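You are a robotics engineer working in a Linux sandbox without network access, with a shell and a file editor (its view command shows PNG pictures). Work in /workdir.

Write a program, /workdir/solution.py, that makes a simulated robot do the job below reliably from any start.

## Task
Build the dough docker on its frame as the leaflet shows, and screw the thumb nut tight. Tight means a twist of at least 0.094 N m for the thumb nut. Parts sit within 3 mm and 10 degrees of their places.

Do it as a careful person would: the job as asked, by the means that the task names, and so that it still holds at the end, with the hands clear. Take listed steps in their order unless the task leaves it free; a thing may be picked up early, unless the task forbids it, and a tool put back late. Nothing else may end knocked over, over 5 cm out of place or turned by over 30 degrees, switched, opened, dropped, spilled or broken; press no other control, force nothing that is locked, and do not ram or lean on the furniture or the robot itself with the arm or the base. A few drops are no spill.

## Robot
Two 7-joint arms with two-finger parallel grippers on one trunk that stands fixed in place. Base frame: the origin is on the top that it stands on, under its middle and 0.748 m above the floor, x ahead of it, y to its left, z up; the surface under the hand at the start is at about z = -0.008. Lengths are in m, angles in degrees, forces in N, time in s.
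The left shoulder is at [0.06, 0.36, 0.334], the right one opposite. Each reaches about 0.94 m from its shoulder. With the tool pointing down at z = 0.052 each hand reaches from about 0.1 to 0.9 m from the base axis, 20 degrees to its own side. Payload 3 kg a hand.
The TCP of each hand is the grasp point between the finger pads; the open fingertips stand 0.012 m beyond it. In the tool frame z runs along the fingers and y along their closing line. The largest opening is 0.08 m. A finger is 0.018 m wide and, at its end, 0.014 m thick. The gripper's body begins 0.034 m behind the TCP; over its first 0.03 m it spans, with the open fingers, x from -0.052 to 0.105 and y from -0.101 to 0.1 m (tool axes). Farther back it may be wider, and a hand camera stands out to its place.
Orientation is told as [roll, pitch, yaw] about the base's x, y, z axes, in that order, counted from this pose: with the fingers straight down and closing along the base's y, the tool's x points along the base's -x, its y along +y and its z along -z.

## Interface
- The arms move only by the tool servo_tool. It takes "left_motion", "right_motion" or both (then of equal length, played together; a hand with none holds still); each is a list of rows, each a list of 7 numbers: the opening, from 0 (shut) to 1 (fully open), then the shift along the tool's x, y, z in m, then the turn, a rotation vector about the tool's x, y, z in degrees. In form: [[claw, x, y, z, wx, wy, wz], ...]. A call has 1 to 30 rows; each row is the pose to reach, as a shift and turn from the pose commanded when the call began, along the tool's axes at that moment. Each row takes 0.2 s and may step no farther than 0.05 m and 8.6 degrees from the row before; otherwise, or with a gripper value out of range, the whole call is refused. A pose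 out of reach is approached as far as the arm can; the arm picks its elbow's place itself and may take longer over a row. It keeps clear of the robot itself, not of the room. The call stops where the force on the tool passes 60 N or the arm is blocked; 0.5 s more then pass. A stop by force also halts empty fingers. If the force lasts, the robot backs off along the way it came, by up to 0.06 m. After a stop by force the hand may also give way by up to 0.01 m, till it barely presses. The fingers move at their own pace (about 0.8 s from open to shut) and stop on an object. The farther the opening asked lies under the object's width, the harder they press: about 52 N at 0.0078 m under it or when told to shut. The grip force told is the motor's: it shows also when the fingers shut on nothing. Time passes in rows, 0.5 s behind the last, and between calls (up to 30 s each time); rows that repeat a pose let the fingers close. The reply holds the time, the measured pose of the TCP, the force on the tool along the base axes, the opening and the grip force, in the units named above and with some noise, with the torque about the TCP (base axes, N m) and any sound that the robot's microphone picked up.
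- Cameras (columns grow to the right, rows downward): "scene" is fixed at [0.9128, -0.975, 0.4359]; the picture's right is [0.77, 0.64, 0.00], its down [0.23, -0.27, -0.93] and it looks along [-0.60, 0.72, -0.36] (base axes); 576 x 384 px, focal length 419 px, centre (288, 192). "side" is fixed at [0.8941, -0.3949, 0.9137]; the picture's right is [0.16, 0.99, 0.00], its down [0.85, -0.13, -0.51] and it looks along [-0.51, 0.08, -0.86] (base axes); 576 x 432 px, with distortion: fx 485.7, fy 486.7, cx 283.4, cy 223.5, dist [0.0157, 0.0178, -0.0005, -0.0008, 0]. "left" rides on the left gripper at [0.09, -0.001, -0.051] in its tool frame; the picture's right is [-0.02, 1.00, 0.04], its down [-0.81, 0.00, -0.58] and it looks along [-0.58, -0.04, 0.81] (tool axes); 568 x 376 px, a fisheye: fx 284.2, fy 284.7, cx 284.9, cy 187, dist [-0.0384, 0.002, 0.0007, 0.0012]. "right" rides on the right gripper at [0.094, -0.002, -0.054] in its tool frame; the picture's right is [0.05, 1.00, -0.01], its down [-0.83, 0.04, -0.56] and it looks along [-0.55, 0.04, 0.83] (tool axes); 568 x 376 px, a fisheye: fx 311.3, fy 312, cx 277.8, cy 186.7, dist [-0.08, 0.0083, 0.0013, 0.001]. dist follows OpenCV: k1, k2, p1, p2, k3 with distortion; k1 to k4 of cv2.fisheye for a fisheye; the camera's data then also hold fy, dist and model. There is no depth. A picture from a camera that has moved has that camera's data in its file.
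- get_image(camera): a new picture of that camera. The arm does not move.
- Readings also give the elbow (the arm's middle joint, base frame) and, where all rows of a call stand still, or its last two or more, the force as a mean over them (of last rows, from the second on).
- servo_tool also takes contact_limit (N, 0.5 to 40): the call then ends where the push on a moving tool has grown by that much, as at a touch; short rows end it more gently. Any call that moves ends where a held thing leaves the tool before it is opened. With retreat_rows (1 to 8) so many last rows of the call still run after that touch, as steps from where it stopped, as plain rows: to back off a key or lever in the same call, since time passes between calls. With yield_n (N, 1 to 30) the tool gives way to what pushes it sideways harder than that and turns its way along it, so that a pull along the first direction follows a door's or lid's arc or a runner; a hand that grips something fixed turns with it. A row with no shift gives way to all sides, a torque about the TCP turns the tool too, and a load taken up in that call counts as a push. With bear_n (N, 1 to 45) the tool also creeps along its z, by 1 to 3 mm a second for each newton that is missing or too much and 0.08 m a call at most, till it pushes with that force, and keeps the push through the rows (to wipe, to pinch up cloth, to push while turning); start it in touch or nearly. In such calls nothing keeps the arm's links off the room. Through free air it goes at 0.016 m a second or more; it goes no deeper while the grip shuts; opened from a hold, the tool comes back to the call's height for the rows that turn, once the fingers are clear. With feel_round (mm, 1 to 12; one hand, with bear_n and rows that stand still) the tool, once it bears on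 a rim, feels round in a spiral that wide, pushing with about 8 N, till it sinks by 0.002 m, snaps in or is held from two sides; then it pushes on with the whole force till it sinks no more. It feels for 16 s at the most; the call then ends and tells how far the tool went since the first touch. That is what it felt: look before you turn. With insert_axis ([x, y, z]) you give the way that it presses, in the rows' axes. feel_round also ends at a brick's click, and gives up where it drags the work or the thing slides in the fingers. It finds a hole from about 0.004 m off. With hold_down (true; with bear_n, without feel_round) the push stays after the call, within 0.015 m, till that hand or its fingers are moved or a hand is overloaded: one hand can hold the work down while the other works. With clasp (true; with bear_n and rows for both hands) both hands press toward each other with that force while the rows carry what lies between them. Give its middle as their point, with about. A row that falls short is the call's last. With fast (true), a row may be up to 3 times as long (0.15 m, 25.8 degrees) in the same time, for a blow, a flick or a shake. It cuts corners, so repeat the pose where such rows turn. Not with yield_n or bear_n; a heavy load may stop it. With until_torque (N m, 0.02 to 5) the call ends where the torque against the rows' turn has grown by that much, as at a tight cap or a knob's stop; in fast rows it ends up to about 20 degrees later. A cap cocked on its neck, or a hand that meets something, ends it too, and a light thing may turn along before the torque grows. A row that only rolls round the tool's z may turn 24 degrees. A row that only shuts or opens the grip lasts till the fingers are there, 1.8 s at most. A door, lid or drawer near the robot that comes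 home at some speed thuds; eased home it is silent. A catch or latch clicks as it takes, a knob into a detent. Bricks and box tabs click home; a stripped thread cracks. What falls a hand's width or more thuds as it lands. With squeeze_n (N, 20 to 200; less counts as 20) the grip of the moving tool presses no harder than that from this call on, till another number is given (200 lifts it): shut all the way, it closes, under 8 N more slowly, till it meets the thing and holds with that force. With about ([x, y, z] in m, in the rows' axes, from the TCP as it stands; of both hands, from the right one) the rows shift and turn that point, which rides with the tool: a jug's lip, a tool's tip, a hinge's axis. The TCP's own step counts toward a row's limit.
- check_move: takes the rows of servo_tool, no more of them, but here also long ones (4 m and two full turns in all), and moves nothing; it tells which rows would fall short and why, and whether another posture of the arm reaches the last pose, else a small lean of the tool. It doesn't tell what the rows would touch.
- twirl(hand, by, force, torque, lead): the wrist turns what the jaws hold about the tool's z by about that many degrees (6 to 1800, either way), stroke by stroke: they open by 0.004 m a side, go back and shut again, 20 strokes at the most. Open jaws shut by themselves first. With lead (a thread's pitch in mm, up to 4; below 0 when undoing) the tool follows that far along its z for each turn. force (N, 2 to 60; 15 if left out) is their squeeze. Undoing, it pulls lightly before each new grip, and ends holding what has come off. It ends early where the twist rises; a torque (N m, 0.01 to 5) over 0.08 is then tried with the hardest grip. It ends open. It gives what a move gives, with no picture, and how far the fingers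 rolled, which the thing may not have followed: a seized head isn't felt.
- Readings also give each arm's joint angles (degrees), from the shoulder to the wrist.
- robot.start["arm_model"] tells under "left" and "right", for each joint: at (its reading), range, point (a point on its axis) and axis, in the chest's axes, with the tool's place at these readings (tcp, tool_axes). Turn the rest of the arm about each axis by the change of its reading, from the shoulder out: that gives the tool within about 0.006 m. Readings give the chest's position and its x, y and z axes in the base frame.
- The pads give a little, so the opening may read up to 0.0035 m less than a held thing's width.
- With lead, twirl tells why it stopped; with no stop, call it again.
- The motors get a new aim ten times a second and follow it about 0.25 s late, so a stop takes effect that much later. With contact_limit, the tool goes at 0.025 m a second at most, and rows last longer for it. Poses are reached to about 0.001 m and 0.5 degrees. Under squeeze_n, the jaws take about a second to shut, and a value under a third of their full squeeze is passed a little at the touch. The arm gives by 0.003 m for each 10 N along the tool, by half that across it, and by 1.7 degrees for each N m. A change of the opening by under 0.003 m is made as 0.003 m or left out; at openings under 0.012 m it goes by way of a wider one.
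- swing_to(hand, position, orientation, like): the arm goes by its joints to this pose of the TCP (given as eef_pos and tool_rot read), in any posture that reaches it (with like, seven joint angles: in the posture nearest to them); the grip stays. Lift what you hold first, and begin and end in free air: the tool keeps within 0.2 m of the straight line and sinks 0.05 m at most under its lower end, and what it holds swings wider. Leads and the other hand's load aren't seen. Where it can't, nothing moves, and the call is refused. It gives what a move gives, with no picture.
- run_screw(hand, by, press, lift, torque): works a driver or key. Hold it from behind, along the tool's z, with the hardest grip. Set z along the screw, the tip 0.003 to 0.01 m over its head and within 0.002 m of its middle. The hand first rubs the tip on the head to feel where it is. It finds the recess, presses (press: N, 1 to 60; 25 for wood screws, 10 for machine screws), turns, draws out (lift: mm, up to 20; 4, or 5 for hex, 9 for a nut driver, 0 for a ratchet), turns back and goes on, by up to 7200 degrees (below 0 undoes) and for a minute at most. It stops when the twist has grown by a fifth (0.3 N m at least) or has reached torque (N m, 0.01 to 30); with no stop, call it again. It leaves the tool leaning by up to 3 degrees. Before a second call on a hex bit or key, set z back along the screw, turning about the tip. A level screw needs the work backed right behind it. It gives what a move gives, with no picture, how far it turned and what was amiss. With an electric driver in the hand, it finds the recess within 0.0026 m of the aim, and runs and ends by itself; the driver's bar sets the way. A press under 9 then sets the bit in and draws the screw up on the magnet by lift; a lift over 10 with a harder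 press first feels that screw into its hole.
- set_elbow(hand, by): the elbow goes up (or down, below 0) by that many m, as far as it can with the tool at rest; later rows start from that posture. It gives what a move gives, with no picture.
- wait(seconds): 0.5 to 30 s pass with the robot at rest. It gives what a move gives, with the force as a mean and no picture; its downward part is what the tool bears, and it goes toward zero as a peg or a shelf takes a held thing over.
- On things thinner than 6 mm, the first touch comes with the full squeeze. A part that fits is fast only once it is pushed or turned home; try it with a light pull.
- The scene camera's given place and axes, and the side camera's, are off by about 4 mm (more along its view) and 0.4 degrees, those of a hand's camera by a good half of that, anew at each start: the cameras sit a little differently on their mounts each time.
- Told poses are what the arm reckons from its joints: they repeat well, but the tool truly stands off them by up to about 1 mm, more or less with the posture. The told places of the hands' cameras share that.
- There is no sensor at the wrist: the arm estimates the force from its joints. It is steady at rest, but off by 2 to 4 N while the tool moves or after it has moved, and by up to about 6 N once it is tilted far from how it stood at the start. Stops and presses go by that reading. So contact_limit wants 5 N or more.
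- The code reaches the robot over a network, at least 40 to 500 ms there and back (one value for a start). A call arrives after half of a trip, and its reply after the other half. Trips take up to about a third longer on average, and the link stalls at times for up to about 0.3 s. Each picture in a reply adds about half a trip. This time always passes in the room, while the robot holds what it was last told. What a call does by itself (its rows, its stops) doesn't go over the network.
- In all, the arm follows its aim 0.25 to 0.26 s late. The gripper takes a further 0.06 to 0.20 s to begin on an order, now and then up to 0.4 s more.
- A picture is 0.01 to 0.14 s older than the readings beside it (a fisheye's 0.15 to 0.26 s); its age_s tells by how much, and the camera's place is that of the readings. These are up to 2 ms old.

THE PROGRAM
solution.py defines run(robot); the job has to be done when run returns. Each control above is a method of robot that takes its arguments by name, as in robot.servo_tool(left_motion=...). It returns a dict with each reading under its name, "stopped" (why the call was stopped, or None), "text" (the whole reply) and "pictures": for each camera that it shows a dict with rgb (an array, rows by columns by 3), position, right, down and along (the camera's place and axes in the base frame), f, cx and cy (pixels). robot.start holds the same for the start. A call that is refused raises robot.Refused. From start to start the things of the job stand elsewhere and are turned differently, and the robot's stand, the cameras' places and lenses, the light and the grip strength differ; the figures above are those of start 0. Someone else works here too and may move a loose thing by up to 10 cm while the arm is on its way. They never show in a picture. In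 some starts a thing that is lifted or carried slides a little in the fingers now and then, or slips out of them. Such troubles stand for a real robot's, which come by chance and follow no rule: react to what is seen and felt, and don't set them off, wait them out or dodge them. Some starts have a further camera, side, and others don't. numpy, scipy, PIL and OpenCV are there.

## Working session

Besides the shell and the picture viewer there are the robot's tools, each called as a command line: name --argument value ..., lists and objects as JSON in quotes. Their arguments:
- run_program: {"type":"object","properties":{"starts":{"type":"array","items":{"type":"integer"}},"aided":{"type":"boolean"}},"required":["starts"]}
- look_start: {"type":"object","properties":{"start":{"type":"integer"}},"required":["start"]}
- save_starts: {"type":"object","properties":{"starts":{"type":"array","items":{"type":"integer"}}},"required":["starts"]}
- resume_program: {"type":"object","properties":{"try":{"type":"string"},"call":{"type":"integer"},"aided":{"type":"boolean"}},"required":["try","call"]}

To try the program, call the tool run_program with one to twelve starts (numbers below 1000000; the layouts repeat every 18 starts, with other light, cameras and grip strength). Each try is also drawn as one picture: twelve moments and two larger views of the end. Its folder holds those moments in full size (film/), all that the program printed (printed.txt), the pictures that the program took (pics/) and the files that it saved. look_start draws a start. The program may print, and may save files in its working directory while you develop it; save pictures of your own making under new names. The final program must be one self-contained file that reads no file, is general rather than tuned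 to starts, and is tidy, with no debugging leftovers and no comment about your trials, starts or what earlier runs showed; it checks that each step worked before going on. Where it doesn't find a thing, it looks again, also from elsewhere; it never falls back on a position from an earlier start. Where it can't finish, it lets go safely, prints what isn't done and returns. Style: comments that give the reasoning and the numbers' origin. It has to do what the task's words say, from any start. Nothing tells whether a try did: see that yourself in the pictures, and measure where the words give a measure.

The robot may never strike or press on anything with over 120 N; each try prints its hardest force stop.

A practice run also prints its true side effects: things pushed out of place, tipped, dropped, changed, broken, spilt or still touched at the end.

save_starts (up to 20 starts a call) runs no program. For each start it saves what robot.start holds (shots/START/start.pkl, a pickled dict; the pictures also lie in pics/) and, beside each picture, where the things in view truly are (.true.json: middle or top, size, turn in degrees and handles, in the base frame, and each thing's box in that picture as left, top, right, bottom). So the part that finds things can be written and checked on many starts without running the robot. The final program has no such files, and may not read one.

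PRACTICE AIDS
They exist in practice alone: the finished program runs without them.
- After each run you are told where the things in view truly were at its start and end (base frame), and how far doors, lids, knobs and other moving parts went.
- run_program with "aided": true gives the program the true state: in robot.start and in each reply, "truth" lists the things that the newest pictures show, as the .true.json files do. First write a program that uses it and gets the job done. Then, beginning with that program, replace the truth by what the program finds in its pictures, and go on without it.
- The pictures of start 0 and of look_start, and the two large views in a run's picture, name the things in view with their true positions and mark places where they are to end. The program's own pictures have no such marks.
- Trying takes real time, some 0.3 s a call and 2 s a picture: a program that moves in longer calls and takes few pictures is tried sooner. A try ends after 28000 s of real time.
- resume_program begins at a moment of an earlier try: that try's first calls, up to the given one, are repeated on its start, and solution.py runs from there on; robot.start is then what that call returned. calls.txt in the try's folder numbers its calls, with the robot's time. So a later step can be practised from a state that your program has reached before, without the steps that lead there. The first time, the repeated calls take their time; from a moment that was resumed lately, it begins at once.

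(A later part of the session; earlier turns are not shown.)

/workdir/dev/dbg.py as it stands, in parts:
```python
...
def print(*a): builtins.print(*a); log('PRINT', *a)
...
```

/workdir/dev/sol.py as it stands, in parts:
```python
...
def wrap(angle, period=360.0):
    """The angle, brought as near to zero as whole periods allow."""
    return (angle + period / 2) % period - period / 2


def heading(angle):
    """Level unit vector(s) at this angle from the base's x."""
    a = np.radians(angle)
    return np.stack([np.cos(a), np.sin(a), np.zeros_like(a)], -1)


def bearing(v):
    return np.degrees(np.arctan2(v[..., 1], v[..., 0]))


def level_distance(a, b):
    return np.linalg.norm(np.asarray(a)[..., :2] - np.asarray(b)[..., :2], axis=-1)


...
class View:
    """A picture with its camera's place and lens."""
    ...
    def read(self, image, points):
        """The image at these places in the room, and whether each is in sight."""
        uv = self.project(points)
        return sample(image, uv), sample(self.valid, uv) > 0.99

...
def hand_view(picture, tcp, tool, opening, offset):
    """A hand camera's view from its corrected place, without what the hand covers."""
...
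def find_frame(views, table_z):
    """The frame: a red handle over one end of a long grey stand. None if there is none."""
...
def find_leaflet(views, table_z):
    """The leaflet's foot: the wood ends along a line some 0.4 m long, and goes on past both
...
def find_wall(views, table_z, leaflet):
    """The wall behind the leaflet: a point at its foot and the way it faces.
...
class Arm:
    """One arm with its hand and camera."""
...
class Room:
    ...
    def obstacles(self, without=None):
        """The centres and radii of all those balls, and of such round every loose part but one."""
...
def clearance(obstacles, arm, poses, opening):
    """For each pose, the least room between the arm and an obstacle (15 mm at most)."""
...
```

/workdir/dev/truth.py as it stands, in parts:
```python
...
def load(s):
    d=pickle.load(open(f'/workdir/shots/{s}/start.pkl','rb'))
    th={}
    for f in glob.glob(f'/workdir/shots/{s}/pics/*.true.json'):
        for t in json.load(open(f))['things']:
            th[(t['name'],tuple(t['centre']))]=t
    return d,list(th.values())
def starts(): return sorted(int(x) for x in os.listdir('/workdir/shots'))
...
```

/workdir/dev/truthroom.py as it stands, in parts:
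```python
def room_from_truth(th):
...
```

```bash
cd /workdir/dev; cat src/80_job.py; cat dbg.py; cat build.py
```

```text
# ---------------------------------------------------------------------------
# The job
# ---------------------------------------------------------------------------

SQUEEZE = 30        # N: holds any of these light parts, and is kind to the spikes
TOUCH = 6           # N: just over what the force reading wanders by while the arm moves


@dataclass
class Hold:
    """A part in a hand."""
    arm: Arm
    kind: Kind
    foot: np.ndarray    # the middle of its foot, in the tool frame
    pitch: float        # the hand's lean at which the part is level


class Builder:
    def __init__(self, robot):
        self.robot = robot
        self.arms = [Arm(robot, side) for side in ("left", "right")]
        self.room = Room([arm.shoulder for arm in self.arms])
        self.overview = []      # the survey's pictures
        self.held = None
        self.active = None      # the arm that moved last

    # Getting about

    def park(self, arm):
        """Draw an arm up and in, over the other's way. It keeps its bearing, away from the wall."""
        for turn in (0, 20, -20, 40, -40):
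            place = arm.shoulder + 0.3 * heading(bearing(arm.tcp - arm.shoulder) + turn)
            goal = pose_at(at_height(place, 0.62), arm.easy_yaw(place))
            for way in routes(self.room, arm, goal):
                if arm.can_follow(way) and arm.move(*way):
                    arm.parked = True
                    return
        raise Retry(f"the {arm.side} arm could not make room")

    def travel(self, arm, goal, then=(), without=None):
        """Take a hand to a pose, if there is a way there and on through the poses in `then`."""
        for way in islice(routes(self.room, arm, goal, without), 2):
            for other in self.arms:
                if other is not arm and not other.parked:
                    self.park(other)
            if arm.can_follow([*way, *then]):
                arm.parked, self.active = False, arm
                self.go(arm, *way)
                return True
        return False

    def go(self, arm, *poses, **options):
        if not arm.move(*poses, **options):
            raise Retry(f"the {arm.side} hand was stopped on its way")

    def axle_yaw(self, arm):
        """The yaw at which an arm works at the axle, or None if that is out of its reach.
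        A disc held between two spikes then has one spike along the handle, as in the leaflet."""
        frame = self.room.frame
        if not 0.27 < level_distance(frame.foot, arm.shoulder) < 0.74:
            return None
        middle = arm.easy_yaw(frame.foot)
        return middle + wrap(frame.yaw + 15 - middle, 30)

    # Looking

    def survey(self):
        """Find the frame, the leaflet, the wall and the parts. Nothing is known of the room
        yet, so the hands only turn on the spot, high over the table where they begin."""
        room = self.room
        views = [View(picture) for name, picture in self.robot.start["pictures"].items()
                 if name in ("scene", "side")]
        for arm in self.arms:
            shots = [(self.robot.start["pictures"][arm.side], arm.tcp, arm.tool)]
            for turn in np.sign(arm.unwound) * np.array([-125, -45, 45, 125]):
                arm.move(pose_at(arm.pose, arm.easy_yaw(arm.pose) + turn))
                shots.append((arm.picture(), arm.tcp, arm.tool))
            arm.offset = camera_offset(shots[::-1])
            views += [hand_view(*shot, FULL_OPENING, arm.offset) for shot in shots]
        room.frame = find_frame(views, room.table_z)
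        if room.frame is None:
            raise GiveUp("the frame was not found")
        room.leaflet = find_leaflet(views, room.table_z)
        room.wall = room.leaflet and find_wall(views, room.table_z, room.leaflet)
        self.overview = views + self.study_frame()
        room.note_parts(self.overview)

    def study_frame(self):
        """Pass over the frame with the nearer hand and measure it. Gives the pictures."""
        room, frame = self.room, self.room.frame
        arm = min(self.arms, key=lambda arm: level_distance(arm.shoulder, frame.foot))
        views = []
        for along in (0.21, 0.09, -0.02):
            place = frame.foot + along * heading(frame.yaw) + CARRY * UP
            middle = arm.easy_yaw(frame.foot + 0.1 * heading(frame.yaw))
            if self.travel(arm, pose_at(place, middle + wrap(frame.yaw + 90 - middle, 180))):
                views.append(arm.look())
        fit = measure_frame(views, frame)
        room.frame = Frame(fit.place, bearing(fit.axes[:, 0]), fit.scale, fit.place + fit.scale * AXLE_TOP * UP)
        room.table_z = fit.place[2]
        return views

    def search(self, kind):
        raise GiveUp(f"no {kind.name} was found")

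    # Picking up and setting down

    def reach(self, part):
        """Bring a hand over a part. Gives the arm and the pose in which it is to grip."""
        options = []
        for arm in self.arms:
            for cost, grip in grips(self.room, arm, part, (0, *LEANS)):
                # Having to set the part down again is a cost, and so is changing arms.
                detour = grip[4] != 0 or self.axle_yaw(arm) is None
                options.append((cost + 7 * detour + 4 * (arm is not self.active), arm, grip))
        for _, arm, grip in sorted(options, key=lambda option: option[0]):
            arm.opening = opening_for(part.kind)
            if self.travel(arm, hover_over(grip), [grip], part):
                return arm, grip
        raise Retry(f"no hand can get at a {part.kind.name}")

    def touch_down(self, arm, grip):
        """Lower the hand along its fingers till it touches the table. True if that was where expected."""
        above = pose_at(grip[:3] + 0.004 * UP, *grip[3:])
        if not arm.move(above, step=0.005, contact_limit=TOUCH + 2):
            return False
        arm.move(pose_at(grip[:3] - 0.007 * UP, *grip[3:]), step=0.001, contact_limit=TOUCH)
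        return abs(arm.tcp[2] + 0.001 - grip[2]) < 0.004

    def pick(self, part):
        room, kind = self.room, part.kind
        part.failures += 1
        seen_by = seen_from = None
        for _ in range(4):
            arm, grip = self.reach(part)
            if (arm is seen_by and np.linalg.norm(arm.pose[:3] - seen_from[:3]) < 0.02
                    and np.abs(arm.pose[3:] - seen_from[3:]).max() < 35):
                break
            # The part may have been moved while the hand was on its way.
            view = arm.look()
            room.note_parts([view])
            if part not in room.loose:
                raise Retry(f"a {kind.name} is no longer where it was")
            fit = measure_part(view, part, room.frame.scale)
            if fit.share < 0.25:
                room.loose.remove(part)
                raise Retry(f"what looked like a {kind.name} has another outline")
            part.place, part.spikes = fit.place, bearing(fit.axes[:, 0]) if kind is DISC else None
            seen_by, seen_from = arm, arm.pose
        else:
            raise Retry(f"no grip on a {kind.name} could be settled on")
        arm.resync()
        if not self.touch_down(arm, grip):
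            arm.move(hover_over(grip))
            raise Retry(f"the fingers did not get down beside a {kind.name}")
        # The table's true height here tells how far along the camera's ray the part lies.
        lower = grip[2] - 0.001 - arm.tcp[2]
        ray = part.place + kind.height / 2 * UP - view.position
        place = part.place - lower * ray / ray[2]
        arm.move(pose_at(grip[:3] + place - part.place, *grip[3:]))
        arm.set_fingers(0.0, squeeze_n=SQUEEZE)
        foot = (place - arm.tcp) @ arm.tool * [1, 0, 1]       # the pads have centred it
        self.held = Hold(arm, kind, foot, grip[4])
        if not self.still_held():
            self.let_go()
            arm.move(hover_over(grip))
            raise Retry(f"the fingers did not close on a {kind.name} as they should")
        room.loose.remove(part)
        self.go(arm, hover_over(grip), step=0.02)

    def still_held(self):
        """Whether the fingers stand at the part's width. The pads give by up to 3.5 mm."""
        return -0.004 < self.held.arm.width - self.room.frame.scale * self.held.kind.gripped < 0.002

    def let_go(self):
        self.held.arm.set_fingers(opening_for(self.held.kind))
        self.held = None

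    def free_spots(self, near):
        """Places on the open table from which a part can be taken upright to the axle, nearest first."""
        room, frame = self.room, self.room.frame
        spots = placed(lattice(0.09 + span(0.4, 0.02), span(0.3, 0.02), [0]), frame.foot, frame.yaw)
        centres, radii = room.obstacles()
        # Low things only have to clear the fingers, tall ones the whole hand.
        wanted = radii + np.where(centres[:, 2] + radii < room.table_z + 0.03, 0.05, 0.1)
        good = (cdist(spots[:, :2], centres[:, :2]) > wanted).all(1)
        good &= wood_share(self.overview, room.table_z, spots, 0.06) > 0.75
        good &= np.any([np.abs(level_distance(spots, arm.shoulder) - 0.52) < 0.2
                        for arm in self.arms if self.axle_yaw(arm) is not None], 0)
        return spots[good][np.argsort(level_distance(spots[good], near))]

    def set_down(self):
        """Put the held part on the open table. Gives it as a loose part."""
        room, held, arm = self.room, self.held, self.held.arm
        for spot in self.free_spots(arm.tcp)[:120:3]:
            part = Part(held.kind, spot)
            options = sorted(grips(room, arm, part, [held.pitch]), key=lambda option: option[0])
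            for _, grip in options[:2]:
                if self.travel(arm, hover_over(grip), [grip]):
                    self.touch_down(arm, pose_at(grip[:3] + 0.001 * UP, *grip[3:]))
                    arm.move(pose_at(arm.tcp + 0.003 * UP, *grip[3:]))
                    part.place = at_height(arm.tcp + arm.tool @ held.foot, room.table_z)
                    self.let_go()
                    room.loose.append(part)
                    self.go(arm, hover_over(grip))
                    return part
        raise Retry("there is no room to set a part down")

    # Building

    def line_up(self):
        """Bring the held part just over the axle's tip. Gives the pose at which its foot meets the tip."""
        room, frame, held, arm = self.room, self.room.frame, self.held, self.held.arm
        yaw = self.axle_yaw(arm)
        # From 45 mm up and 35 mm to either side, the camera sees the tip past the part.
        over = pose_at(frame.tip + 0.045 * UP, yaw)
        first, second = sorted((shifted(over, [0, side * 0.035, 0]) for side in (-1, 1)),
                               key=lambda pose: level_distance(pose, arm.pose))
        if not self.travel(arm, first, [second]):
            raise Retry(f"the {arm.side} hand has no way to the axle")
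        views = [arm.look()]
        self.go(arm, second)
        views.append(arm.look())
        tip = measure_tip(views, frame, frame.tip[2] - room.stack_top())
        if tip.share < 0.3:
            raise Retry("the axle's tip was not seen")
        frame.tip = tip.place
        part = measure_held(views[1], held.kind, held.foot, frame.scale)
        foot = (part.place - arm.tcp) @ arm.tool
        meeting = pose_at(frame.tip - tool_axes(yaw) @ foot, yaw)
        self.go(arm, pose_at(at_height(meeting, over[2]), yaw), shifted(meeting, [0, 0, -0.008]), step=0.015)
        arm.resync()
        return meeting

    def thread(self):
        """Put the held part on the axle, as far down as the palm allows, and let it slide home."""
        room, frame, kind, arm = self.room, self.room.frame, self.held.kind, self.held.arm
        meeting = self.line_up()
        if not arm.move(shifted(meeting, [0, 0, 0.005]), step=0.0012, contact_limit=TOUCH):
            arm.move(shifted(meeting, [0, 0, -0.03]))
            raise Retry(f"a {kind.name} did not find the axle")
        depth = min(0.038, frame.tip[2] - room.stack_top() - 0.001)
        arm.move(shifted(meeting, [0, 0, depth]), step=0.004, contact_limit=TOUCH)
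        self.let_go()
        foot_z = room.stack_top()
        room.stacked.append(kind)
        self.go(arm, shifted(meeting, [0, 0, -0.025]), step=0.02)
        fit = measure_stacked(arm.look(), kind, frame, foot_z)

    def screw_on(self):
        self.line_up()
        raise GiveUp("nut next")

    def add(self, kind):
        """One step of the leaflet."""
        room = self.room
        count = len(room.stacked)
        wanted = None
        for _ in range(25):
            try:
                if self.held is None:
                    # Parts beside the axle go first: the growing stack would shut them in.
                    parts = [part for part in room.loose if part.kind is kind or not part.failures
                             and level_distance(part.place, room.frame.foot) < 0.07]
                    if not any(part.kind is kind for part in parts):
                        self.search(kind)
                        continue
                    self.pick(wanted if wanted in parts else min(
                        parts, key=lambda part: (part.failures, level_distance(part.place, room.frame.foot))))
                held = self.held
                if held.kind is not kind or held.pitch or self.axle_yaw(held.arm) is None:
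                    wanted = self.set_down()
                elif kind is NUT:
                    self.screw_on()
                else:
                    self.thread()
            except Retry as why:
                print(f"Trying again: {why}.")
                wanted = None
                if self.held and not self.still_held():
                    self.let_go()
            if len(room.stacked) > count:
                return
        raise GiveUp(f"a {kind.name} could not be fitted")

    def build(self):
        self.survey()
        for kind in STACK + [NUT]:
            self.add(kind)


def run(robot):
    builder = Builder(robot)
    try:
        builder.build()
    except GiveUp as why:
        print(f"Not done: {why}.")
# ---- dev only: logging ----
import pickle, time, traceback, builtins
np.set_printoptions(precision=1, suppress=True, linewidth=200)
LOG = open('log.txt', 'w'); REC = []; STATE = {'truth': None, 'n': 0, 't': 0, 'calls': 0}
def log(*a): builtins.print('[%d %.0f]' % (STATE['calls'], STATE['t']), *a, file=LOG, flush=True)
def print(*a): builtins.print(*a); log('PRINT', *a)
def mm(v): return np.asarray(v) * 1e3
class Spy:
    def __init__(s, r): s.r = r; s.start = r.start; s.Refused = r.Refused
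    def __getattr__(s, name):
        f = getattr(s.r, name)
        def g(**k):
            o = f(**k); STATE['calls'] += 1; STATE['t'] = o.get('t', STATE['t'])
            if name == 'get_image': STATE['truth'] = o.get('truth')
            if name == 'check_move':
                if 'every row' not in o['text']: log('  check', o['text'][:230].replace('\n', ' '))
            elif name != 'get_image':
                extra = [l for l in o['text'].split('\n') if l and not l.startswith(('left', 'right', 'chest', 't:'))]
                side = k.get('hand') or ('left' if 'left_motion' in k else 'right')
                opts = {a: b for a, b in k.items() if 'motion' not in a}
                if o['stopped'] or name != 'servo_tool' or any('heard' in l for l in extra) or 'bear_n' in k:
                    log(' ', name, opts, mm(o[side + '_eef_pos']), 'F', o[side + '_force'], 'T', o[side + '_ft_torque'], 'w', o[side + '_grip_width'], 'touch' if 'as much as was asked' in str(o['stopped']) else ' | '.join(extra)[:400])
            return o
        return g
_View = View.__init__
def _vi(s, picture, tcp=None, tool=None):
    _View(s, picture, tcp, tool); s.picture = picture; s.truth = STATE['truth']; s.opening = s.offset = None; s.call = STATE['calls']
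View.__init__ = _vi
_hv = hand_view
def hand_view(picture, tcp, tool, opening, offset):
    v = _hv(picture, tcp, tool, opening, offset); v.opening = opening; v.offset = offset; return v
def pack(a):
    if isinstance(a, View): return ('VIEW', a.picture, a.tcp, a.tool, a.opening, a.offset, a.truth, a.call)
    if isinstance(a, list): return [pack(b) for b in a]
    if isinstance(a, Kind): return ('KIND', a.name)
    if isinstance(a, (Part, Frame, Fit)): return (type(a).__name__, {k: pack(v) for k, v in vars(a).items()})
    return a
def near_truth(view, name, place):
    ts = [t for t in view.truth or [] if t['name'] == name]
    return min(ts, key=lambda t: np.linalg.norm(np.array(t['centre']) - place)) if ts else None
def spy_fn(name):
    f = globals()[name]
    def g(*a):
        rec = pack(list(a)); r = f(*a); REC.append((name, rec, pack(r)))
        v = a[0][-1] if isinstance(a[0], list) else a[0]; more = ''
        if name in ('measure_part', 'measure_held', 'measure_stacked'):
            kind = a[1].kind if name == 'measure_part' else a[1]; t = near_truth(v, kind.name, r.place + kind.height / 2 * UP); more = kind.name
            if t: more += ' true-fit %s tilt %s' % (mm(at_height(t['centre'], t['foot_top_z'][0]) - r.place), t['tilt']) + (' dyaw %.1f' % wrap(t['yaw'] - bearing(r.axes[:, 0]) + 15 * (name == 'measure_held'), 30) if kind is DISC else '')
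        if name == 'measure_held': more += ' exp %s got %s rot %s' % (mm(a[2]), mm((r.place - v.tcp) @ v.tool), Rotation.from_matrix((v.tool @ TOOL_DOWN).T @ r.axes).as_rotvec(degrees=True))
        if name == 'measure_stacked': more += ' dz %.1f yaw %.1f' % (mm(r.place[2] - a[3]), wrap(bearing(r.axes[:, 0]) - a[2].yaw, 30))
        if name in ('measure_frame', 'measure_tip'):
            t = near_truth(v, 'docker frame', r.place)
            if t:
                k = t['size'][0] / .2105; more = 'true-fit %s k %.3f dyaw %.1f tilt %s' % (mm(at_height(np.array(t['centre']) - heading(t['yaw']) * .0958 * k, t['foot_top_z'][1] - (name == 'measure_frame') * .176 * k) - r.place), k, wrap(t['yaw'] - bearing(r.axes[:, 0])) * (name == 'measure_frame'), t['tilt'])
        log(name[8:], mm(r.place), 'k %.3f share %.2f' % (r.scale, r.share), more)
        return r
    globals()[name] = g
for _n in [n for n in list(globals()) if n.startswith('measure_')]: spy_fn(_n)
_np = Room.note_parts
def _note(s, views, *a):
    before = list(s.loose); REC.append(('note_parts', pack([views, s.frame, before, s.stacked]), (s.table_z, s.leaflet, s.wall))); r = _np(s, views, *a)
    for p in s.loose:
        if p not in before:
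            ts = [t for t in (near_truth(v, p.kind.name, p.place) for v in views) if t]
            e = min([level_distance(t['centre'], p.place) for t in ts], default=9)
            if before or e > .01: log('  new', p.kind.name, mm(p.place[:2]), 'err %.0f' % mm(e))
    for p in before:
        if p not in s.loose: log('  gone', p.kind.name, mm(p.place[:2]))
    if not before: log('  parts', [sum(p.kind is k for p in s.loose) for k in KINDS])
    return r
Room.note_parts = _note
_reach = Builder.reach
def _r(s, part):
    arm, grip = _reach(s, part)
    log('reach', part.kind.name, arm.side, mm(grip[:3]), grip[3:], 'spare %.1f' % mm(clearance(s.room.obstacles(part), arm, np.linspace(grip, hover_over(grip), 5), opening_for(part.kind)).min()))
    return arm, grip
Builder.reach = _r
_run = run
def run(robot):
    t0 = time.time()
    try: _run(Spy(robot))
    except Exception: log(traceback.format_exc()); raise
    finally:
        pickle.dump(REC, open('rec.pkl', 'wb')); log('END real %.0f cpu %.0f' % (time.time() - t0, time.process_time()))
import glob,sys
src=''.join(open(f).read() for f in sorted(glob.glob('/workdir/dev/src/*.py'))).rstrip()+'\n'
open('/workdir/dev/sol.py','w').write(src)
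if len(sys.argv)>1:
    extra='' if sys.argv[1]=='final' else '\n\n'+''.join(open('/workdir/dev/'+f).read() for f in sys.argv[1:])
    open('/workdir/solution.py','w').write(src+extra)
```

```bash
cd /workdir; cat dev/x_elbow.py; ls; ls runs 2>/dev/null | tail -5; cat dev/truthroom.py dev/t_plan.py dev/truth.py dev/show.py
```

```text
def run(robot):
    f=open('log.txt','w'); np.set_printoptions(precision=0,suppress=True,linewidth=200)
    last={}
    _n=Arm.note
    def note(s,r): last[s.side]=r; return _n(s,r)
    Arm.note=note
    L,R=[Arm(robot,s) for s in('left','right')]
    def show(a,tag):
        r=last[a.side]; w,e=a.posture(a.pose[None]); n=heading(bearing(w[0]-a.shoulder)+90)
        extra=[l for l in r['text'].split('\n') if l and not l.startswith(('left_','right_','chest','t:'))]
        print(a.side,tag,'t %.1f'%r['t'],a.tcp*1e3,'rel %.0f'%(a.pose[3]-a.easy_yaw(a.pose)),np.array(r[a.side+'_joint angles']),'side %.0f'%((np.array(r[a.side+'_elbow'])-e[0])@n*1e3),'|'.join(extra)[:200] if tag[0] in 'ES' else '',file=f,flush=True)
    def P(a,r,az,z,rel,p=0):
        q=at_height(a.shoulder+r*heading(az),z); return pose_at(q,a.easy_yaw(q)+rel,p)
    def elbow(a): a.note(robot.set_elbow(hand=a.side,by=0.3)); show(a,'ELBOW')
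    for a in(L,R):
        show(a,'start')
        for t in(-125,-45,45,125,0):
            a.move(pose_at(a.pose,a.easy_yaw(a.pose)+t)); show(a,'yaw')
        elbow(a)
    L.move(P(L,.3,0,.62,0)); show(L,'park'); elbow(L)
    a=R
    seq=[(.4,30,.3,0),(.4,30,.3,120),(.65,0,.3,120),(.65,0,.3,0),(.4,30,.3,0),(.6,-20,.3,-120),(.6,-20,.12,-120),(.6,-20,.3,-120),(.4,30,.3,0),(.3,-20,.3,100),(.22,-20,.12,-45,30),(.3,-20,.3,-45),(.4,30,.3,0),(.4,30,.3,45,43),(.6,10,.3,45,43),(.6,10,.3,0),(.4,30,.3,0)]
    for s in seq:
        a.move(P(a,*s)); show(a,'m%s'%(s,))
    elbow(a); elbow(a)
    for s in seq[1:]:
        a.move(P(a,*s)); show(a,'m%s'%(s,)); elbow(a)
    for s in [(.4,30,.3,0),(.65,0,.3,120),(.4,30,.3,0)]:
        p=P(a,*s); like=[s[1],0,0,100,0,80,-45-s[3]]
        a.note(robot.swing_to(hand='right',position=list(map(float,p[:3])),orientation=[0,0,float(wrap(p[3]))],like=like)); a.resync(); show(a,'SWING%s'%(s,))
dev
pics
runs
shots
solution.py
start0
view
008_start61
008_start62
010_start10
011_start10
012_start7
def room_from_truth(th):
    fr=[t for t in th if t['name']=='docker frame'][0]; lf=[t for t in th if t['name']=='leaflet'][0]
    z=lf['foot_top_z'][0]; k=fr['size'][0]/.2105
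    room=Room([np.array([.06,y,.334]) for y in(.36,-.36)]); room.table_z=z; room.frame=Frame(at_height(np.array(fr['centre'])-heading(fr['yaw'])*.0958*k,z),fr['yaw'],k)
    fc=lf['yaw']-90; foot=at_height(np.array(lf['centre'])+heading(fc)*lf['size'][1]/2,z)
    room.leaflet=(foot,fc,lf['size'][0]); wf=round(fc/45)*45
    room.wall=(at_height(np.array(lf['centre'])-.14*heading(wf),z),wf)
    room.loose=[Part(K,at_height(t['centre'],z),t['yaw'] if K is DISC else None) for t in th for K in KINDS if K.name==t['name']]
    return room
from sol import *; from truth import *; import sys,time
exec(open('truthroom.py').read())
class Rb: pass
for s in range(18):
    d,th=load(s); r=Rb(); r.start=d; room=room_from_truth(th); arms=[Arm(r,x) for x in('left','right')]
    t0=time.time(); out=[]
    for p in room.loose:
        res=[]
        for a in arms:
            g=grips(room,a,p,[0]) or grips(room,a,p,LEANS)
            res.append('-' if not g else '%d/%.0f'%(min(g,key=lambda e:e[0])[1][4],min(c for c,_ in g)))
        if not any(x.startswith('0') for x in res) and not any(x!='-' and int(x.split('/')[1])<9 for x in res):
            out.append((res,[round(float(level_distance(p.place,a.shoulder)),2) for a in arms],p.kind.name[-4:],((p.place-room.frame.foot)@turn_by(room.frame.yaw*UP)*1e3).round()[:2].tolist()))
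    print(s,round(time.time()-t0,1),round(room.frame.scale,3),out)
import pickle, json, glob, os
def load(s):
    d=pickle.load(open(f'/workdir/shots/{s}/start.pkl','rb'))
    th={}
    for f in glob.glob(f'/workdir/shots/{s}/pics/*.true.json'):
        for t in json.load(open(f))['things']:
            th[(t['name'],tuple(t['centre']))]=t
    return d,list(th.values())
def starts(): return sorted(int(x) for x in os.listdir('/workdir/shots'))
import numpy as np, cv2
def runpics(run):
    out=[]
    for f in sorted(glob.glob(f'/workdir/runs/{run}/pics/*.png'),key=lambda f:(int(os.path.basename(f).split('_')[0]),f)):
        p=json.load(open(f[:-4]+'.json'))
        for k in('position','right','down','along','dist'):
            if k in p: p[k]=np.array(p[k])
        p['rgb']=np.ascontiguousarray(cv2.imread(f)[:,:,::-1]); p['name']=os.path.basename(f)[:-4]; out.append(p)
    return out
import pickle,cv2,numpy as np,sys,glob
def latest(): return sorted(glob.glob('/workdir/runs/*'))[-1]
def grid(ims,n,path='/workdir/view/a.png'):
    ims=list(ims)
    while len(ims)%n: ims.append(np.zeros_like(ims[0]))
    cv2.imwrite(path,np.vstack([np.hstack(ims[i:i+n]) for i in range(0,len(ims),n)]))
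if __name__=='__main__':
    s=pickle.load(open(latest()+'/shots.pkl','rb'))
    a,b=int(sys.argv[1]),int(sys.argv[2])
    grid([cv2.rotate(p['rgb'][:,:,::-1],cv2.ROTATE_180) for p in s[a:b]],3)
```

View /workdir/start0/pics/000_scene.png

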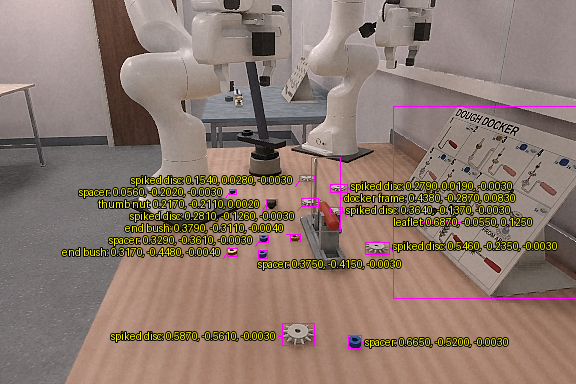

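```bash
cd /workdir; cut -c1-150 runs/012_start7/log.txt | head -75; cd dev; python3 -c "
from truth import *
import collections
c=collections.Counter()
for s in starts():
    d,th=load(s)
    for t in th: c[(t['name'],round(t['tilt']))]+=1
print(c)
d,th=load(0); print(th[0]); print(d['arm_model']['left']['range'],d['arm_model']['right']['range'])
"
```

```text
left start t 0.0 [431. 532. 395.] rel -70 [-24. -27.  -1. 136.  -0.  70. -25.] side 2 
left yaw t 2.2 [431. 532. 395.] rel -125 [-14. -27. -10. 136.  -5.  71. -76.] side 27 
left yaw t 5.1 [431. 532. 394.] rel -45 [-27. -27.   2. 136.   1.  70.  -1.] side -6 
left yaw t 8.3 [431. 532. 394.] rel 45 [-44. -28.  16. 136.   8.  71.  83.] side -47 
left yaw t 11.2 [432. 532. 394.] rel 125 [-118.  -80.   55.  130.   58.  108.  119.] side -299 
left yaw t 15.2 [431. 532. 395.] rel 0 [-99. -56.  54. 133.  43.  89.   7.] side -246 
left ELBOW t 17.1 [431. 532. 394.] rel 0 [-54. -30.  25. 136.  13.  72.  34.] side -74 left hand out of reach, approached as far as the arm can: row 1
right start t 0.0 [549.  63. 332.] rel -86 [37. 17.  4. 96. -2. 67. 42.] side -5 
right yaw t 19.0 [549.  63. 332.] rel -125 [40. 17.  1. 96. -0. 67. 80.] side -1 
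right yaw t 21.8 [549.  62. 331.] rel -45 [32. 18. 10. 96. -3. 67.  2.] side -12 
right yaw t 25.1 [549.  63. 332.] rel 45 [ 23.  18.  20.  96.  -7.  68. -86.] side -25 
right yaw t 27.9 [549.  63. 332.] rel 125 [  14.   20.   30.   95.  -10.   68. -164.] side -39 
right yaw t 32.0 [549.  63. 332.] rel 0 [ 26.  18.  16.  95.  -5.  68. -42.] side -20 
right ELBOW t 32.9 [550.  63. 332.] rel 0 [ 26.  18.  16.  95.  -5.  68. -42.] side -20 right hand out of reach, approached as far as the arm can: row
left park t 35.2 [360. 360. 620.] rel 0 [-40. -43.  20. 110.  15. 110.  25.] side -124 
left ELBOW t 36.9 [360. 360. 620.] rel 0 [ -5. -38.   3. 111.   2. 107.  43.] side -16 left hand out of reach, approached as far as the arm can: row 1
right m(0.4, 30, 0.3, 0) t 39.0 [ 406. -160.  300.] rel 0 [ 23. -24.   7. 148.   4.  56. -48.] side 17 
right m(0.4, 30, 0.3, 120) t 42.9 [ 406. -160.  300.] rel 120 [  42.  -24.  -12.  148.   -6.   56. -160.] side -29 
right m(0.65, 0, 0.3, 120) t 45.8 [ 708. -359.  297.] rel 120 [  24.   20.  -27.  100.   10.   61. -171.] side 38 
right m(0.65, 0, 0.3, 0) t 49.6 [ 710. -360.  300.] rel 0 [ 38.  25. -44.  97.  19.  66. -57.] side 70 
right m(0.4, 30, 0.3, 0) t 52.3 [ 406. -160.  300.] rel 0 [ 60. -27. -29. 148. -15.  57. -33.] side -75 
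right m(0.6, -20, 0.3, -120) t 58.3 [ 623. -565.  300.] rel -120 [ 23.  15. -47. 109.  13.  61.  67.] side 50 
right m(0.6, -20, 0.12, -120) t 59.9 [ 624. -566.  120.] rel -120 [ 15.  32. -36. 115.  28.  41.  57.] side 89 
right m(0.6, -20, 0.3, -120) t 61.6 [ 624. -565.  300.] rel -120 [ 22.  14. -45. 110.  12.  60.  67.] side 46 
right m(0.4, 30, 0.3, 0) t 67.7 [ 406. -160.  300.] rel 0 [ 61. -27. -30. 148. -16.  57. -32.] side -77 
right m(0.3, -20, 0.3, 100) t 70.0 [ 341. -463.  300.] rel 100 [  36.  -69.  -50.  159.  -46.   83. -105.] side -264 
right m(0.22, -20, 0.12, -45, 30) t 74.7 [ 267. -436.  119.] rel -45 [ 24. -17. -50. 168. -16.  55.  12.] side -75 
right m(0.3, -20, 0.3, -45) t 76.5 [ 342. -463.  300.] rel -45 [ 13. -52. -32. 162. -27.  68.  23.] side -149 
right m(0.4, 30, 0.3, 0) t 79.8 [ 406. -160.  300.] rel 0 [ 64. -28. -33. 148. -18.  58. -31.] side -86 
right m(0.4, 30, 0.3, 45, 43) t 82.3 [ 406. -160.  300.] rel 45 [ 68. -17. -20. 143. -47.  77. -48.] side -32 
right m(0.6, 10, 0.3, 45, 43) t 84.3 [ 651. -256.  300.] rel 45 [ 54.  19. -36. 107. -34.  69. -65.] side 38 
right m(0.6, 10, 0.3, 0) t 86.8 [ 651. -256.  300.] rel 0 [ 41.  12. -33. 110.   8.  60. -50.] side 31 
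right m(0.4, 30, 0.3, 0) t 88.8 [ 406. -160.  299.] rel 0 [ 52. -25. -21. 148. -11.  56. -36.] side -52 
right ELBOW t 89.8 [ 406. -160.  299.] rel 0 [ 52. -25. -21. 148. -11.  56. -36.] side -52 right hand out of reach, approached as far as the arm can: 
right ELBOW t 90.7 [ 406. -160.  299.] rel 0 [ 52. -25. -21. 148. -11.  56. -36.] side -52 right hand out of reach, approached as far as the arm can: 
right m(0.4, 30, 0.3, 120) t 94.6 [ 406. -160.  299.] rel 120 [  74.  -32.  -42.  147.  -24.   60. -146.] side -120 
right ELBOW t 95.9 [ 406. -160.  300.] rel 120 [  56.  -26.  -25.  148.  -13.   57. -155.] side -62 right hand out of reach, approached as far as the 
right m(0.65, 0, 0.3, 120) t 98.6 [ 705. -358.  299.] rel 120 [  36.   24.  -42.   98.   18.   65. -176.] side 65 
right ELBOW t 99.9 [ 706. -358.  299.] rel 120 [  25.   21.  -28.   98.   11.   64. -172.] side 39 right hand out of reach, approached as far as the a
right m(0.65, 0, 0.3, 0) t 103.9 [ 710. -360.  300.] rel 0 [ 39.  26. -46.  97.  20.  66. -57.] side 72 
right ELBOW t 105.1 [ 710. -361.  300.] rel 0 [ 30.  23. -36.  97.  14.  65. -54.] side 53 right hand out of reach, approached as far as the arm can: 
right m(0.4, 30, 0.3, 0) t 107.7 [ 407. -160.  301.] rel 0 [ 49. -25. -19. 148.  -9.  56. -38.] side -45 
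right ELBOW t 108.7 [ 407. -160.  301.] rel 0 [ 49. -25. -19. 148.  -9.  57. -38.] side -45 right hand out of reach, approached as far as the arm can:
right m(0.6, -20, 0.3, -120) t 114.6 [ 623. -565.  300.] rel -120 [ 10.  12. -32. 110.   7.  61.  70.] side 30 
right ELBOW t 115.5 [ 623. -565.  300.] rel -120 [ 10.  12. -32. 110.   7.  60.  70.] side 29 right hand out of reach, approached as far as the arm ca
right m(0.6, -20, 0.12, -120) t 117.2 [ 623. -565.  120.] rel -120 [  7.  29. -28. 116.  21.  40.  61.] side 65 
right ELBOW t 118.4 [ 622. -565.  120.] rel -120 [ -4.  27. -17. 116.  12.  39.  67.] side 38 right hand out of reach, approached as far as the arm ca
right m(0.6, -20, 0.3, -120) t 120.0 [ 623. -566.  301.] rel -120 [ -1.  11. -20. 109.   4.  60.  72.] side 18 
right ELBOW t 121.0 [ 623. -566.  301.] rel -120 [ -1.  11. -20. 109.   4.  60.  72.] side 18 right hand out of reach, approached as far as the arm ca
right m(0.4, 30, 0.3, 0) t 126.8 [ 407. -160.  301.] rel 0 [ 34. -24.  -3. 148.  -2.  56. -44.] side -8 
right ELBOW t 127.8 [ 407. -160.  301.] rel 0 [ 33. -24.  -3. 148.  -2.  56. -44.] side -8 right hand out of reach, approached as far as the arm can: 
right m(0.3, -20, 0.3, 100) t 130.1 [ 341. -462.  302.] rel 100 [  18.  -55.  -36.  161.  -31.   71. -118.] side -175 
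right ELBOW t 131.4 [ 342. -462.  301.] rel 100 [  -1.  -47.  -18.  163.  -15.   64. -132.] side -82 right hand out of reach, approached as far as the
right m(0.22, -20, 0.12, -45, 30) t 136.1 [ 266. -435.  122.] rel -45 [-26. -13.   7. 168.   2.  54.  -1.] side 9 
right ELBOW t 137.0 [ 266. -435.  122.] rel -45 [-26. -13.   7. 168.   2.  54.  -1.] side 9 right hand out of reach, approached as far as the arm can:
right m(0.3, -20, 0.3, -45) t 138.9 [ 342. -462.  302.] rel -45 [-25. -45.   5. 163.   4.  62.  -3.] side 22 
right ELBOW t 139.8 [ 342. -463.  302.] rel -45 [-25. -45.   5. 163.   4.  63.  -3.] side 22 right hand out of reach, approached as far as the arm can
right m(0.4, 30, 0.3, 0) t 143.1 [ 407. -160.  301.] rel 0 [ 14. -24.  16. 148.   8.  56. -51.] side 37 
right ELBOW t 144.0 [ 406. -160.  301.] rel 0 [ 14. -25.  16. 148.   8.  56. -51.] side 38 right hand out of reach, approached as far as the arm can: 
right m(0.4, 30, 0.3, 45, 43) t 146.5 [ 407. -160.  302.] rel 45 [ 15. -19.  30. 145. -35.  67. -59.] side 54 
right ELBOW t 147.4 [ 407. -160.  302.] rel 45 [ 15. -19.  30. 145. -35.  68. -58.] side 54 right hand out of reach, approached as far as the arm can:
right m(0.6, 10, 0.3, 45, 43) t 149.7 [ 651. -257.  300.] rel 45 [  4.  17.  20. 106. -49.  78. -57.] side -32 
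right ELBOW t 150.6 [ 651. -257.  300.] rel 45 [  4.  17.  20. 106. -49.  78. -57.] side -32 right hand out of reach, approached as far as the arm can
right m(0.6, 10, 0.3, 0) t 153.1 [ 651. -257.  300.] rel 0 [ -9.  11.  20. 110.  -4.  60. -42.] side -18 
right ELBOW t 154.1 [ 651. -257.  301.] rel 0 [ -8.  11.  20. 110.  -4.  60. -42.] side -18 right hand out of reach, approached as far as the arm can:
right m(0.4, 30, 0.3, 0) t 156.1 [ 406. -160.  301.] rel 0 [  2. -26.  27. 148.  14.  57. -56.] side 68 
right ELBOW t 157.3 [ 406. -160.  302.] rel 0 [ 14. -25.  16. 148.   8.  56. -51.] side 39 right hand out of reach, approached as far as the arm can: 
right SWING(0.4, 30, 0.3, 0) t 158.6 [ 407. -160.  300.] rel 0 [ 30. -24.   0. 148.   0.  55. -45.] side 0 stops so far: 1, the hardest at 81 N
right SWING(0.65, 0, 0.3, 120) t 162.2 [ 707. -358.  299.] rel 120 [  -0.   18.    0.  100.   -0.   61. -165.] side -1 stops so far: 1, the hardest at
right SWING(0.4, 30, 0.3, 0) t 165.9 [ 406. -160.  300.] rel 0 [ 29. -24.   1. 148.   0.  55. -45.] side 2 stops so far: 1, the hardest at 81 N
Counter({('spiked disc', 0): 282, ('spacer', 0): 235, ('end bush', 0): 94, ('thumb nut', 0): 47, ('docker frame', 0): 47, ('leaflet', 0): 46})
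{'name': 'end bush', 'centre': [0.317, -0.448, -0.004], 'size': [0.022, 0.021, 0.008], 'yaw': 95.0, 'tilt': 0, 'foot_top_z': [-0.008, -0.001], 'box': [69, 2, 87, 21]}
[[-164.0, 164.0], [-99.0, 99.0], [-164.0, 164.0], [6.0, 174.0], [-164.0, 164.0], [-33.0, 179.0], [-209.0, 119.0]] [[-164.0, 164.0], [-99.0, 99.0], [-164.0, 164.0], [6.0, 174.0], [-164.0, 164.0], [-33.0, 179.0], [-209.0, 119.0]]
```

```bash
cd /workdir/dev; python3 build.py; cat > t_start.py <<'E'
from sol import *; from truth import *
exec(open('truthroom.py').read())
class Rb: pass
np.set_printoptions(precision=2,suppress=True)
d,_=load(0)
for s in('left','right'):
    m=d['arm_model'][s]; print(s,np.array(m['axis'])[[0,2,4,6]].tolist(),np.array(m['tool_axes']))
out=[]
for s in starts():
    d,th=load(s); r=Rb(); r.start=d
    try: room=room_from_truth(th)
    except IndexError: continue
    for x in('left','right'):
        a=Arm(r,x); p,f=room.wall; n=heading(f)
        out.append((round((a.tcp-p)@n,2),s,x,round((np.array(d[x+'_elbow'])-p)@n,2),round(a.tcp[2],2),round(level_distance(a.tcp,a.shoulder),2),round(bearing(a.tcp-a.shoulder)),a.angles.round()))
for o in sorted(out,key=lambda o:o[0])[:14]: print(*o)
print(min(o[4] for o in out),max(o[4] for o in out),min(o[5] for o in out),max(o[5] for o in out),min(o[3] for o in out))
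d,th=load(7); r=Rb(); r.start=d; room=room_from_truth(th); a=Arm(r,'right'); print(room.wall,room.leaflet)
print(clearance(room.obstacles(),a,np.array([[.708,-.359,.3,165,0]]),.08))
E
python3 t_start.py
```

```text
left [[0.0, 0.0, -1.0], [-0.0911, 0.0804, -0.9926], [-0.6562, 0.6659, 0.3549], [0.0, 0.0001, 1.0]] [[-1.  0.  0.]
 [ 0.  1. -0.]
 [ 0. -0. -1.]]
right [[0.0, 0.0, 1.0], [-0.6419, 0.1555, 0.7508], [0.9007, -0.2286, -0.3694], [0.0004, 0.0003, -1.0]] [[-1.  0. -0.]
 [ 0.  1.  0.]
 [ 0.  0. -1.]]
0.12 10 left 0.33 0.4 0.48 -20 [0. 0. 0.]
0.12 28 left 0.3 0.39 0.53 -23 [0. 0. 0.]
0.15 16 left 0.23 0.39 0.59 -35 [0. 0. 0.]
0.16 58 left 0.29 0.32 0.68 -29 [0. 0. 0.]
0.18 54 left 0.26 0.38 0.64 -35 [0. 0. 0.]
0.19 1 right 0.27 0.33 0.65 35 [ 0.  0. -0.]
0.19 9 left 0.29 0.35 0.67 -34 [ 0. -0. -0.]
0.19 12 left 0.24 0.32 0.66 -37 [0. 0. 0.]
0.19 14 right 0.28 0.32 0.65 34 [0. 0. 0.]
0.19 34 left 0.24 0.4 0.62 -39 [0. 0. 0.]
0.2 17 left 0.3 0.36 0.68 -33 [0. 0. 0.]
0.21 19 right 0.28 0.37 0.58 36 [0. 0. 0.]
0.22 4 left 0.32 0.32 0.58 -32 [0. 0. 0.]
0.22 37 right 0.28 0.35 0.61 37 [0. 0. 0.]
0.31 0.42 0.23 0.68 0.23
(array([ 0.85,  0.37, -0.01]), -180) (array([ 0.61,  0.39, -0.01]), -187.0, 0.441)
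[-0.]
```

```bash
cd /workdir/dev; cat > t_wall0.py <<'E'
from sol import *; from truth import *; import time
exec(open('truthroom.py').read())
class Rb: pass
np.set_printoptions(precision=2,suppress=True)
for s in starts():
    d,th=load(s); r=Rb(); r.start=d
    try: room=room_from_truth(th)
    except IndexError: room=room_from_truth(load(s%18)[1]) if s>17 else room_from_truth(load(s+18)[1])
    arms=[Arm(r,x) for x in('left','right')]
    t0=time.time()
    views=[View(d['pictures']['scene'])]+[hand_view(d['pictures'][a.side],a.tcp,a.tool,.08,np.zeros(3)) for a in arms]
    lf=find_leaflet(views,-.005); fr=find_frame(views,-.005)
    w=lf and find_wall(views,-.005,lf)
    print(s,'fr',fr and (round(level_distance(fr.foot,room.frame.foot)*1e3),round(wrap(fr.yaw-room.frame.yaw))),'lf',lf and (round(level_distance(lf[0],room.leaflet[0])*1e3),round(wrap(lf[1]-room.leaflet[1]))),'wall',w and round(wrap(w[1]-room.wall[1])),[(round(float((a.tcp-room.wall[0])@heading(room.wall[1])),2),w and round(float((a.tcp-w[0])@heading(w[1])),2)) for a in arms if (a.tcp-room.wall[0])@heading(room.wall[1])<.3],'%.1fs'%(time.time()-t0))
E
python3 t_wall0.py
```

```text
0 fr (3, 0) lf (3, 0) wall 4 [(0.29, 0.29)] 4.9s
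1 fr (50, 1) lf (317, 18) wall -15 [(0.19, -0.02)] 4.8s
2 fr (7, 0) lf (4, 0) wall 4 [] 4.7s
3 fr (3, 1) lf (4, 0) wall -4 [(0.29, 0.27)] 4.8s
4 fr (16, 2) lf (1, -1) wall -3 [(0.22, 0.23)] 5.5s
5 fr (5, 3) lf (5, 0) wall 1 [(0.27, 0.27)] 6.1s
6 fr (1, 0) lf (6, 0) wall -1 [] 6.3s
7 fr (3, 0) lf (0, 0) wall -9 [] 6.0s
8 fr (4, 4) lf (11, 0) wall -5 [(0.24, 0.25)] 5.9s
9 fr (9, 1) lf (8, 1) wall -4 [(0.19, 0.18)] 5.9s
10 fr (3, 0) lf (4, 0) wall -2 [(0.12, 0.16)] 6.0s
11 fr (2, 0) lf (4, 0) wall 4 [] 5.7s
12 fr (3, 0) lf (5, 0) wall -5 [(0.19, 0.16)] 5.7s
13 fr (3, 0) lf (1, -1) wall 3 [(0.26, 0.28)] 6.2s
14 fr (1, 1) lf (6, 1) wall -2 [(0.19, 0.19)] 6.4s
15 fr (5, -1) lf (1, -1) wall -1 [(0.3, 0.32)] 6.7s
16 fr (3, 0) lf (2, 0) wall -1 [(0.15, 0.22)] 6.3s
17 fr (8, 0) lf (10, 0) wall 5 [(0.2, 0.21)] 6.2s
18 fr (1, 0) lf (3, 0) wall 2 [(0.26, 0.27)] 6.5s
19 fr (4, 0) lf (15, 0) wall -15 [(0.21, 0.21)] 6.3s
20 fr (4, 0) lf (4, 0) wall 5 [] 6.3s
21 fr (9, 5) lf (3, 0) wall -3 [(0.29, 0.31)] 5.9s
22 fr (5, -1) lf (5, 0) wall -3 [(0.26, 0.26)] 6.0s
23 fr (7, 4) lf (2, 0) wall 1 [(0.25, 0.26)] 5.9s
24 fr (3, 0) lf (3, -1) wall 0 [(0.28, 0.28)] 6.5s
25 fr (3, 1) lf (9, 0) wall -5 [] 7.2s
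26 fr (4, 1) lf (4, 0) wall -5 [(0.29, 0.3)] 6.2s
27 fr (5, 0) lf (10, 0) wall -7 [(0.26, 0.25)] 6.3s
28 fr (9, 1) lf (5, 0) wall 0 [(0.12, 0.14)] 5.9s
29 fr (5, 0) lf (11, -2) wall 5 [] 6.1s
30 fr (4, 0) lf (6, 1) wall -4 [(0.29, 0.3)] 6.2s
31 fr (2, 1) lf (7, 0) wall 1 [(0.3, 0.29)] 6.0s
32 fr (3, 3) lf (7, 1) wall -3 [(0.25, 0.25)] 6.2s
33 fr (1, 0) lf (3, 0) wall 0 [(0.26, 0.31)] 6.6s
34 fr (5, -1) lf (5, 0) wall -1 [(0.19, 0.25)] 6.0s
35 fr (3, 0) lf (1, -1) wall 5 [(0.28, 0.27)] 6.2s
36 fr (3, 1) lf (4, 0) wall 4 [] 5.8s
37 fr (4, 6) lf (23, 1) wall -5 [(0.22, 0.27)] 6.3s
54 fr (6, 0) lf (0, 0) wall 2 [(0.18, 0.16)] 6.0s
55 fr (22, -3) lf (29, 0) wall -6 [(0.27, 0.36)] 6.1s
56 fr (17, -1) lf (2, 0) wall 4 [(0.22, 0.21)] 6.3s
57 fr (1, 0) lf (384, -71) wall -67 [(0.28, 0.43)] 6.2s
58 fr (4, 1) lf (3, 0) wall -4 [(0.16, 0.15)] 5.7s
59 fr (14, 6) lf (5, 1) wall -5 [(0.23, 0.19)] 5.9s
60 fr (10, 1) lf (3, 0) wall 0 [] 5.8s
61 fr (7, 0) lf (3, 0) wall -6 [] 5.9s
62 fr (3, 1) lf (14, 0) wall -6 [(0.28, 0.33)] 6.0s
```

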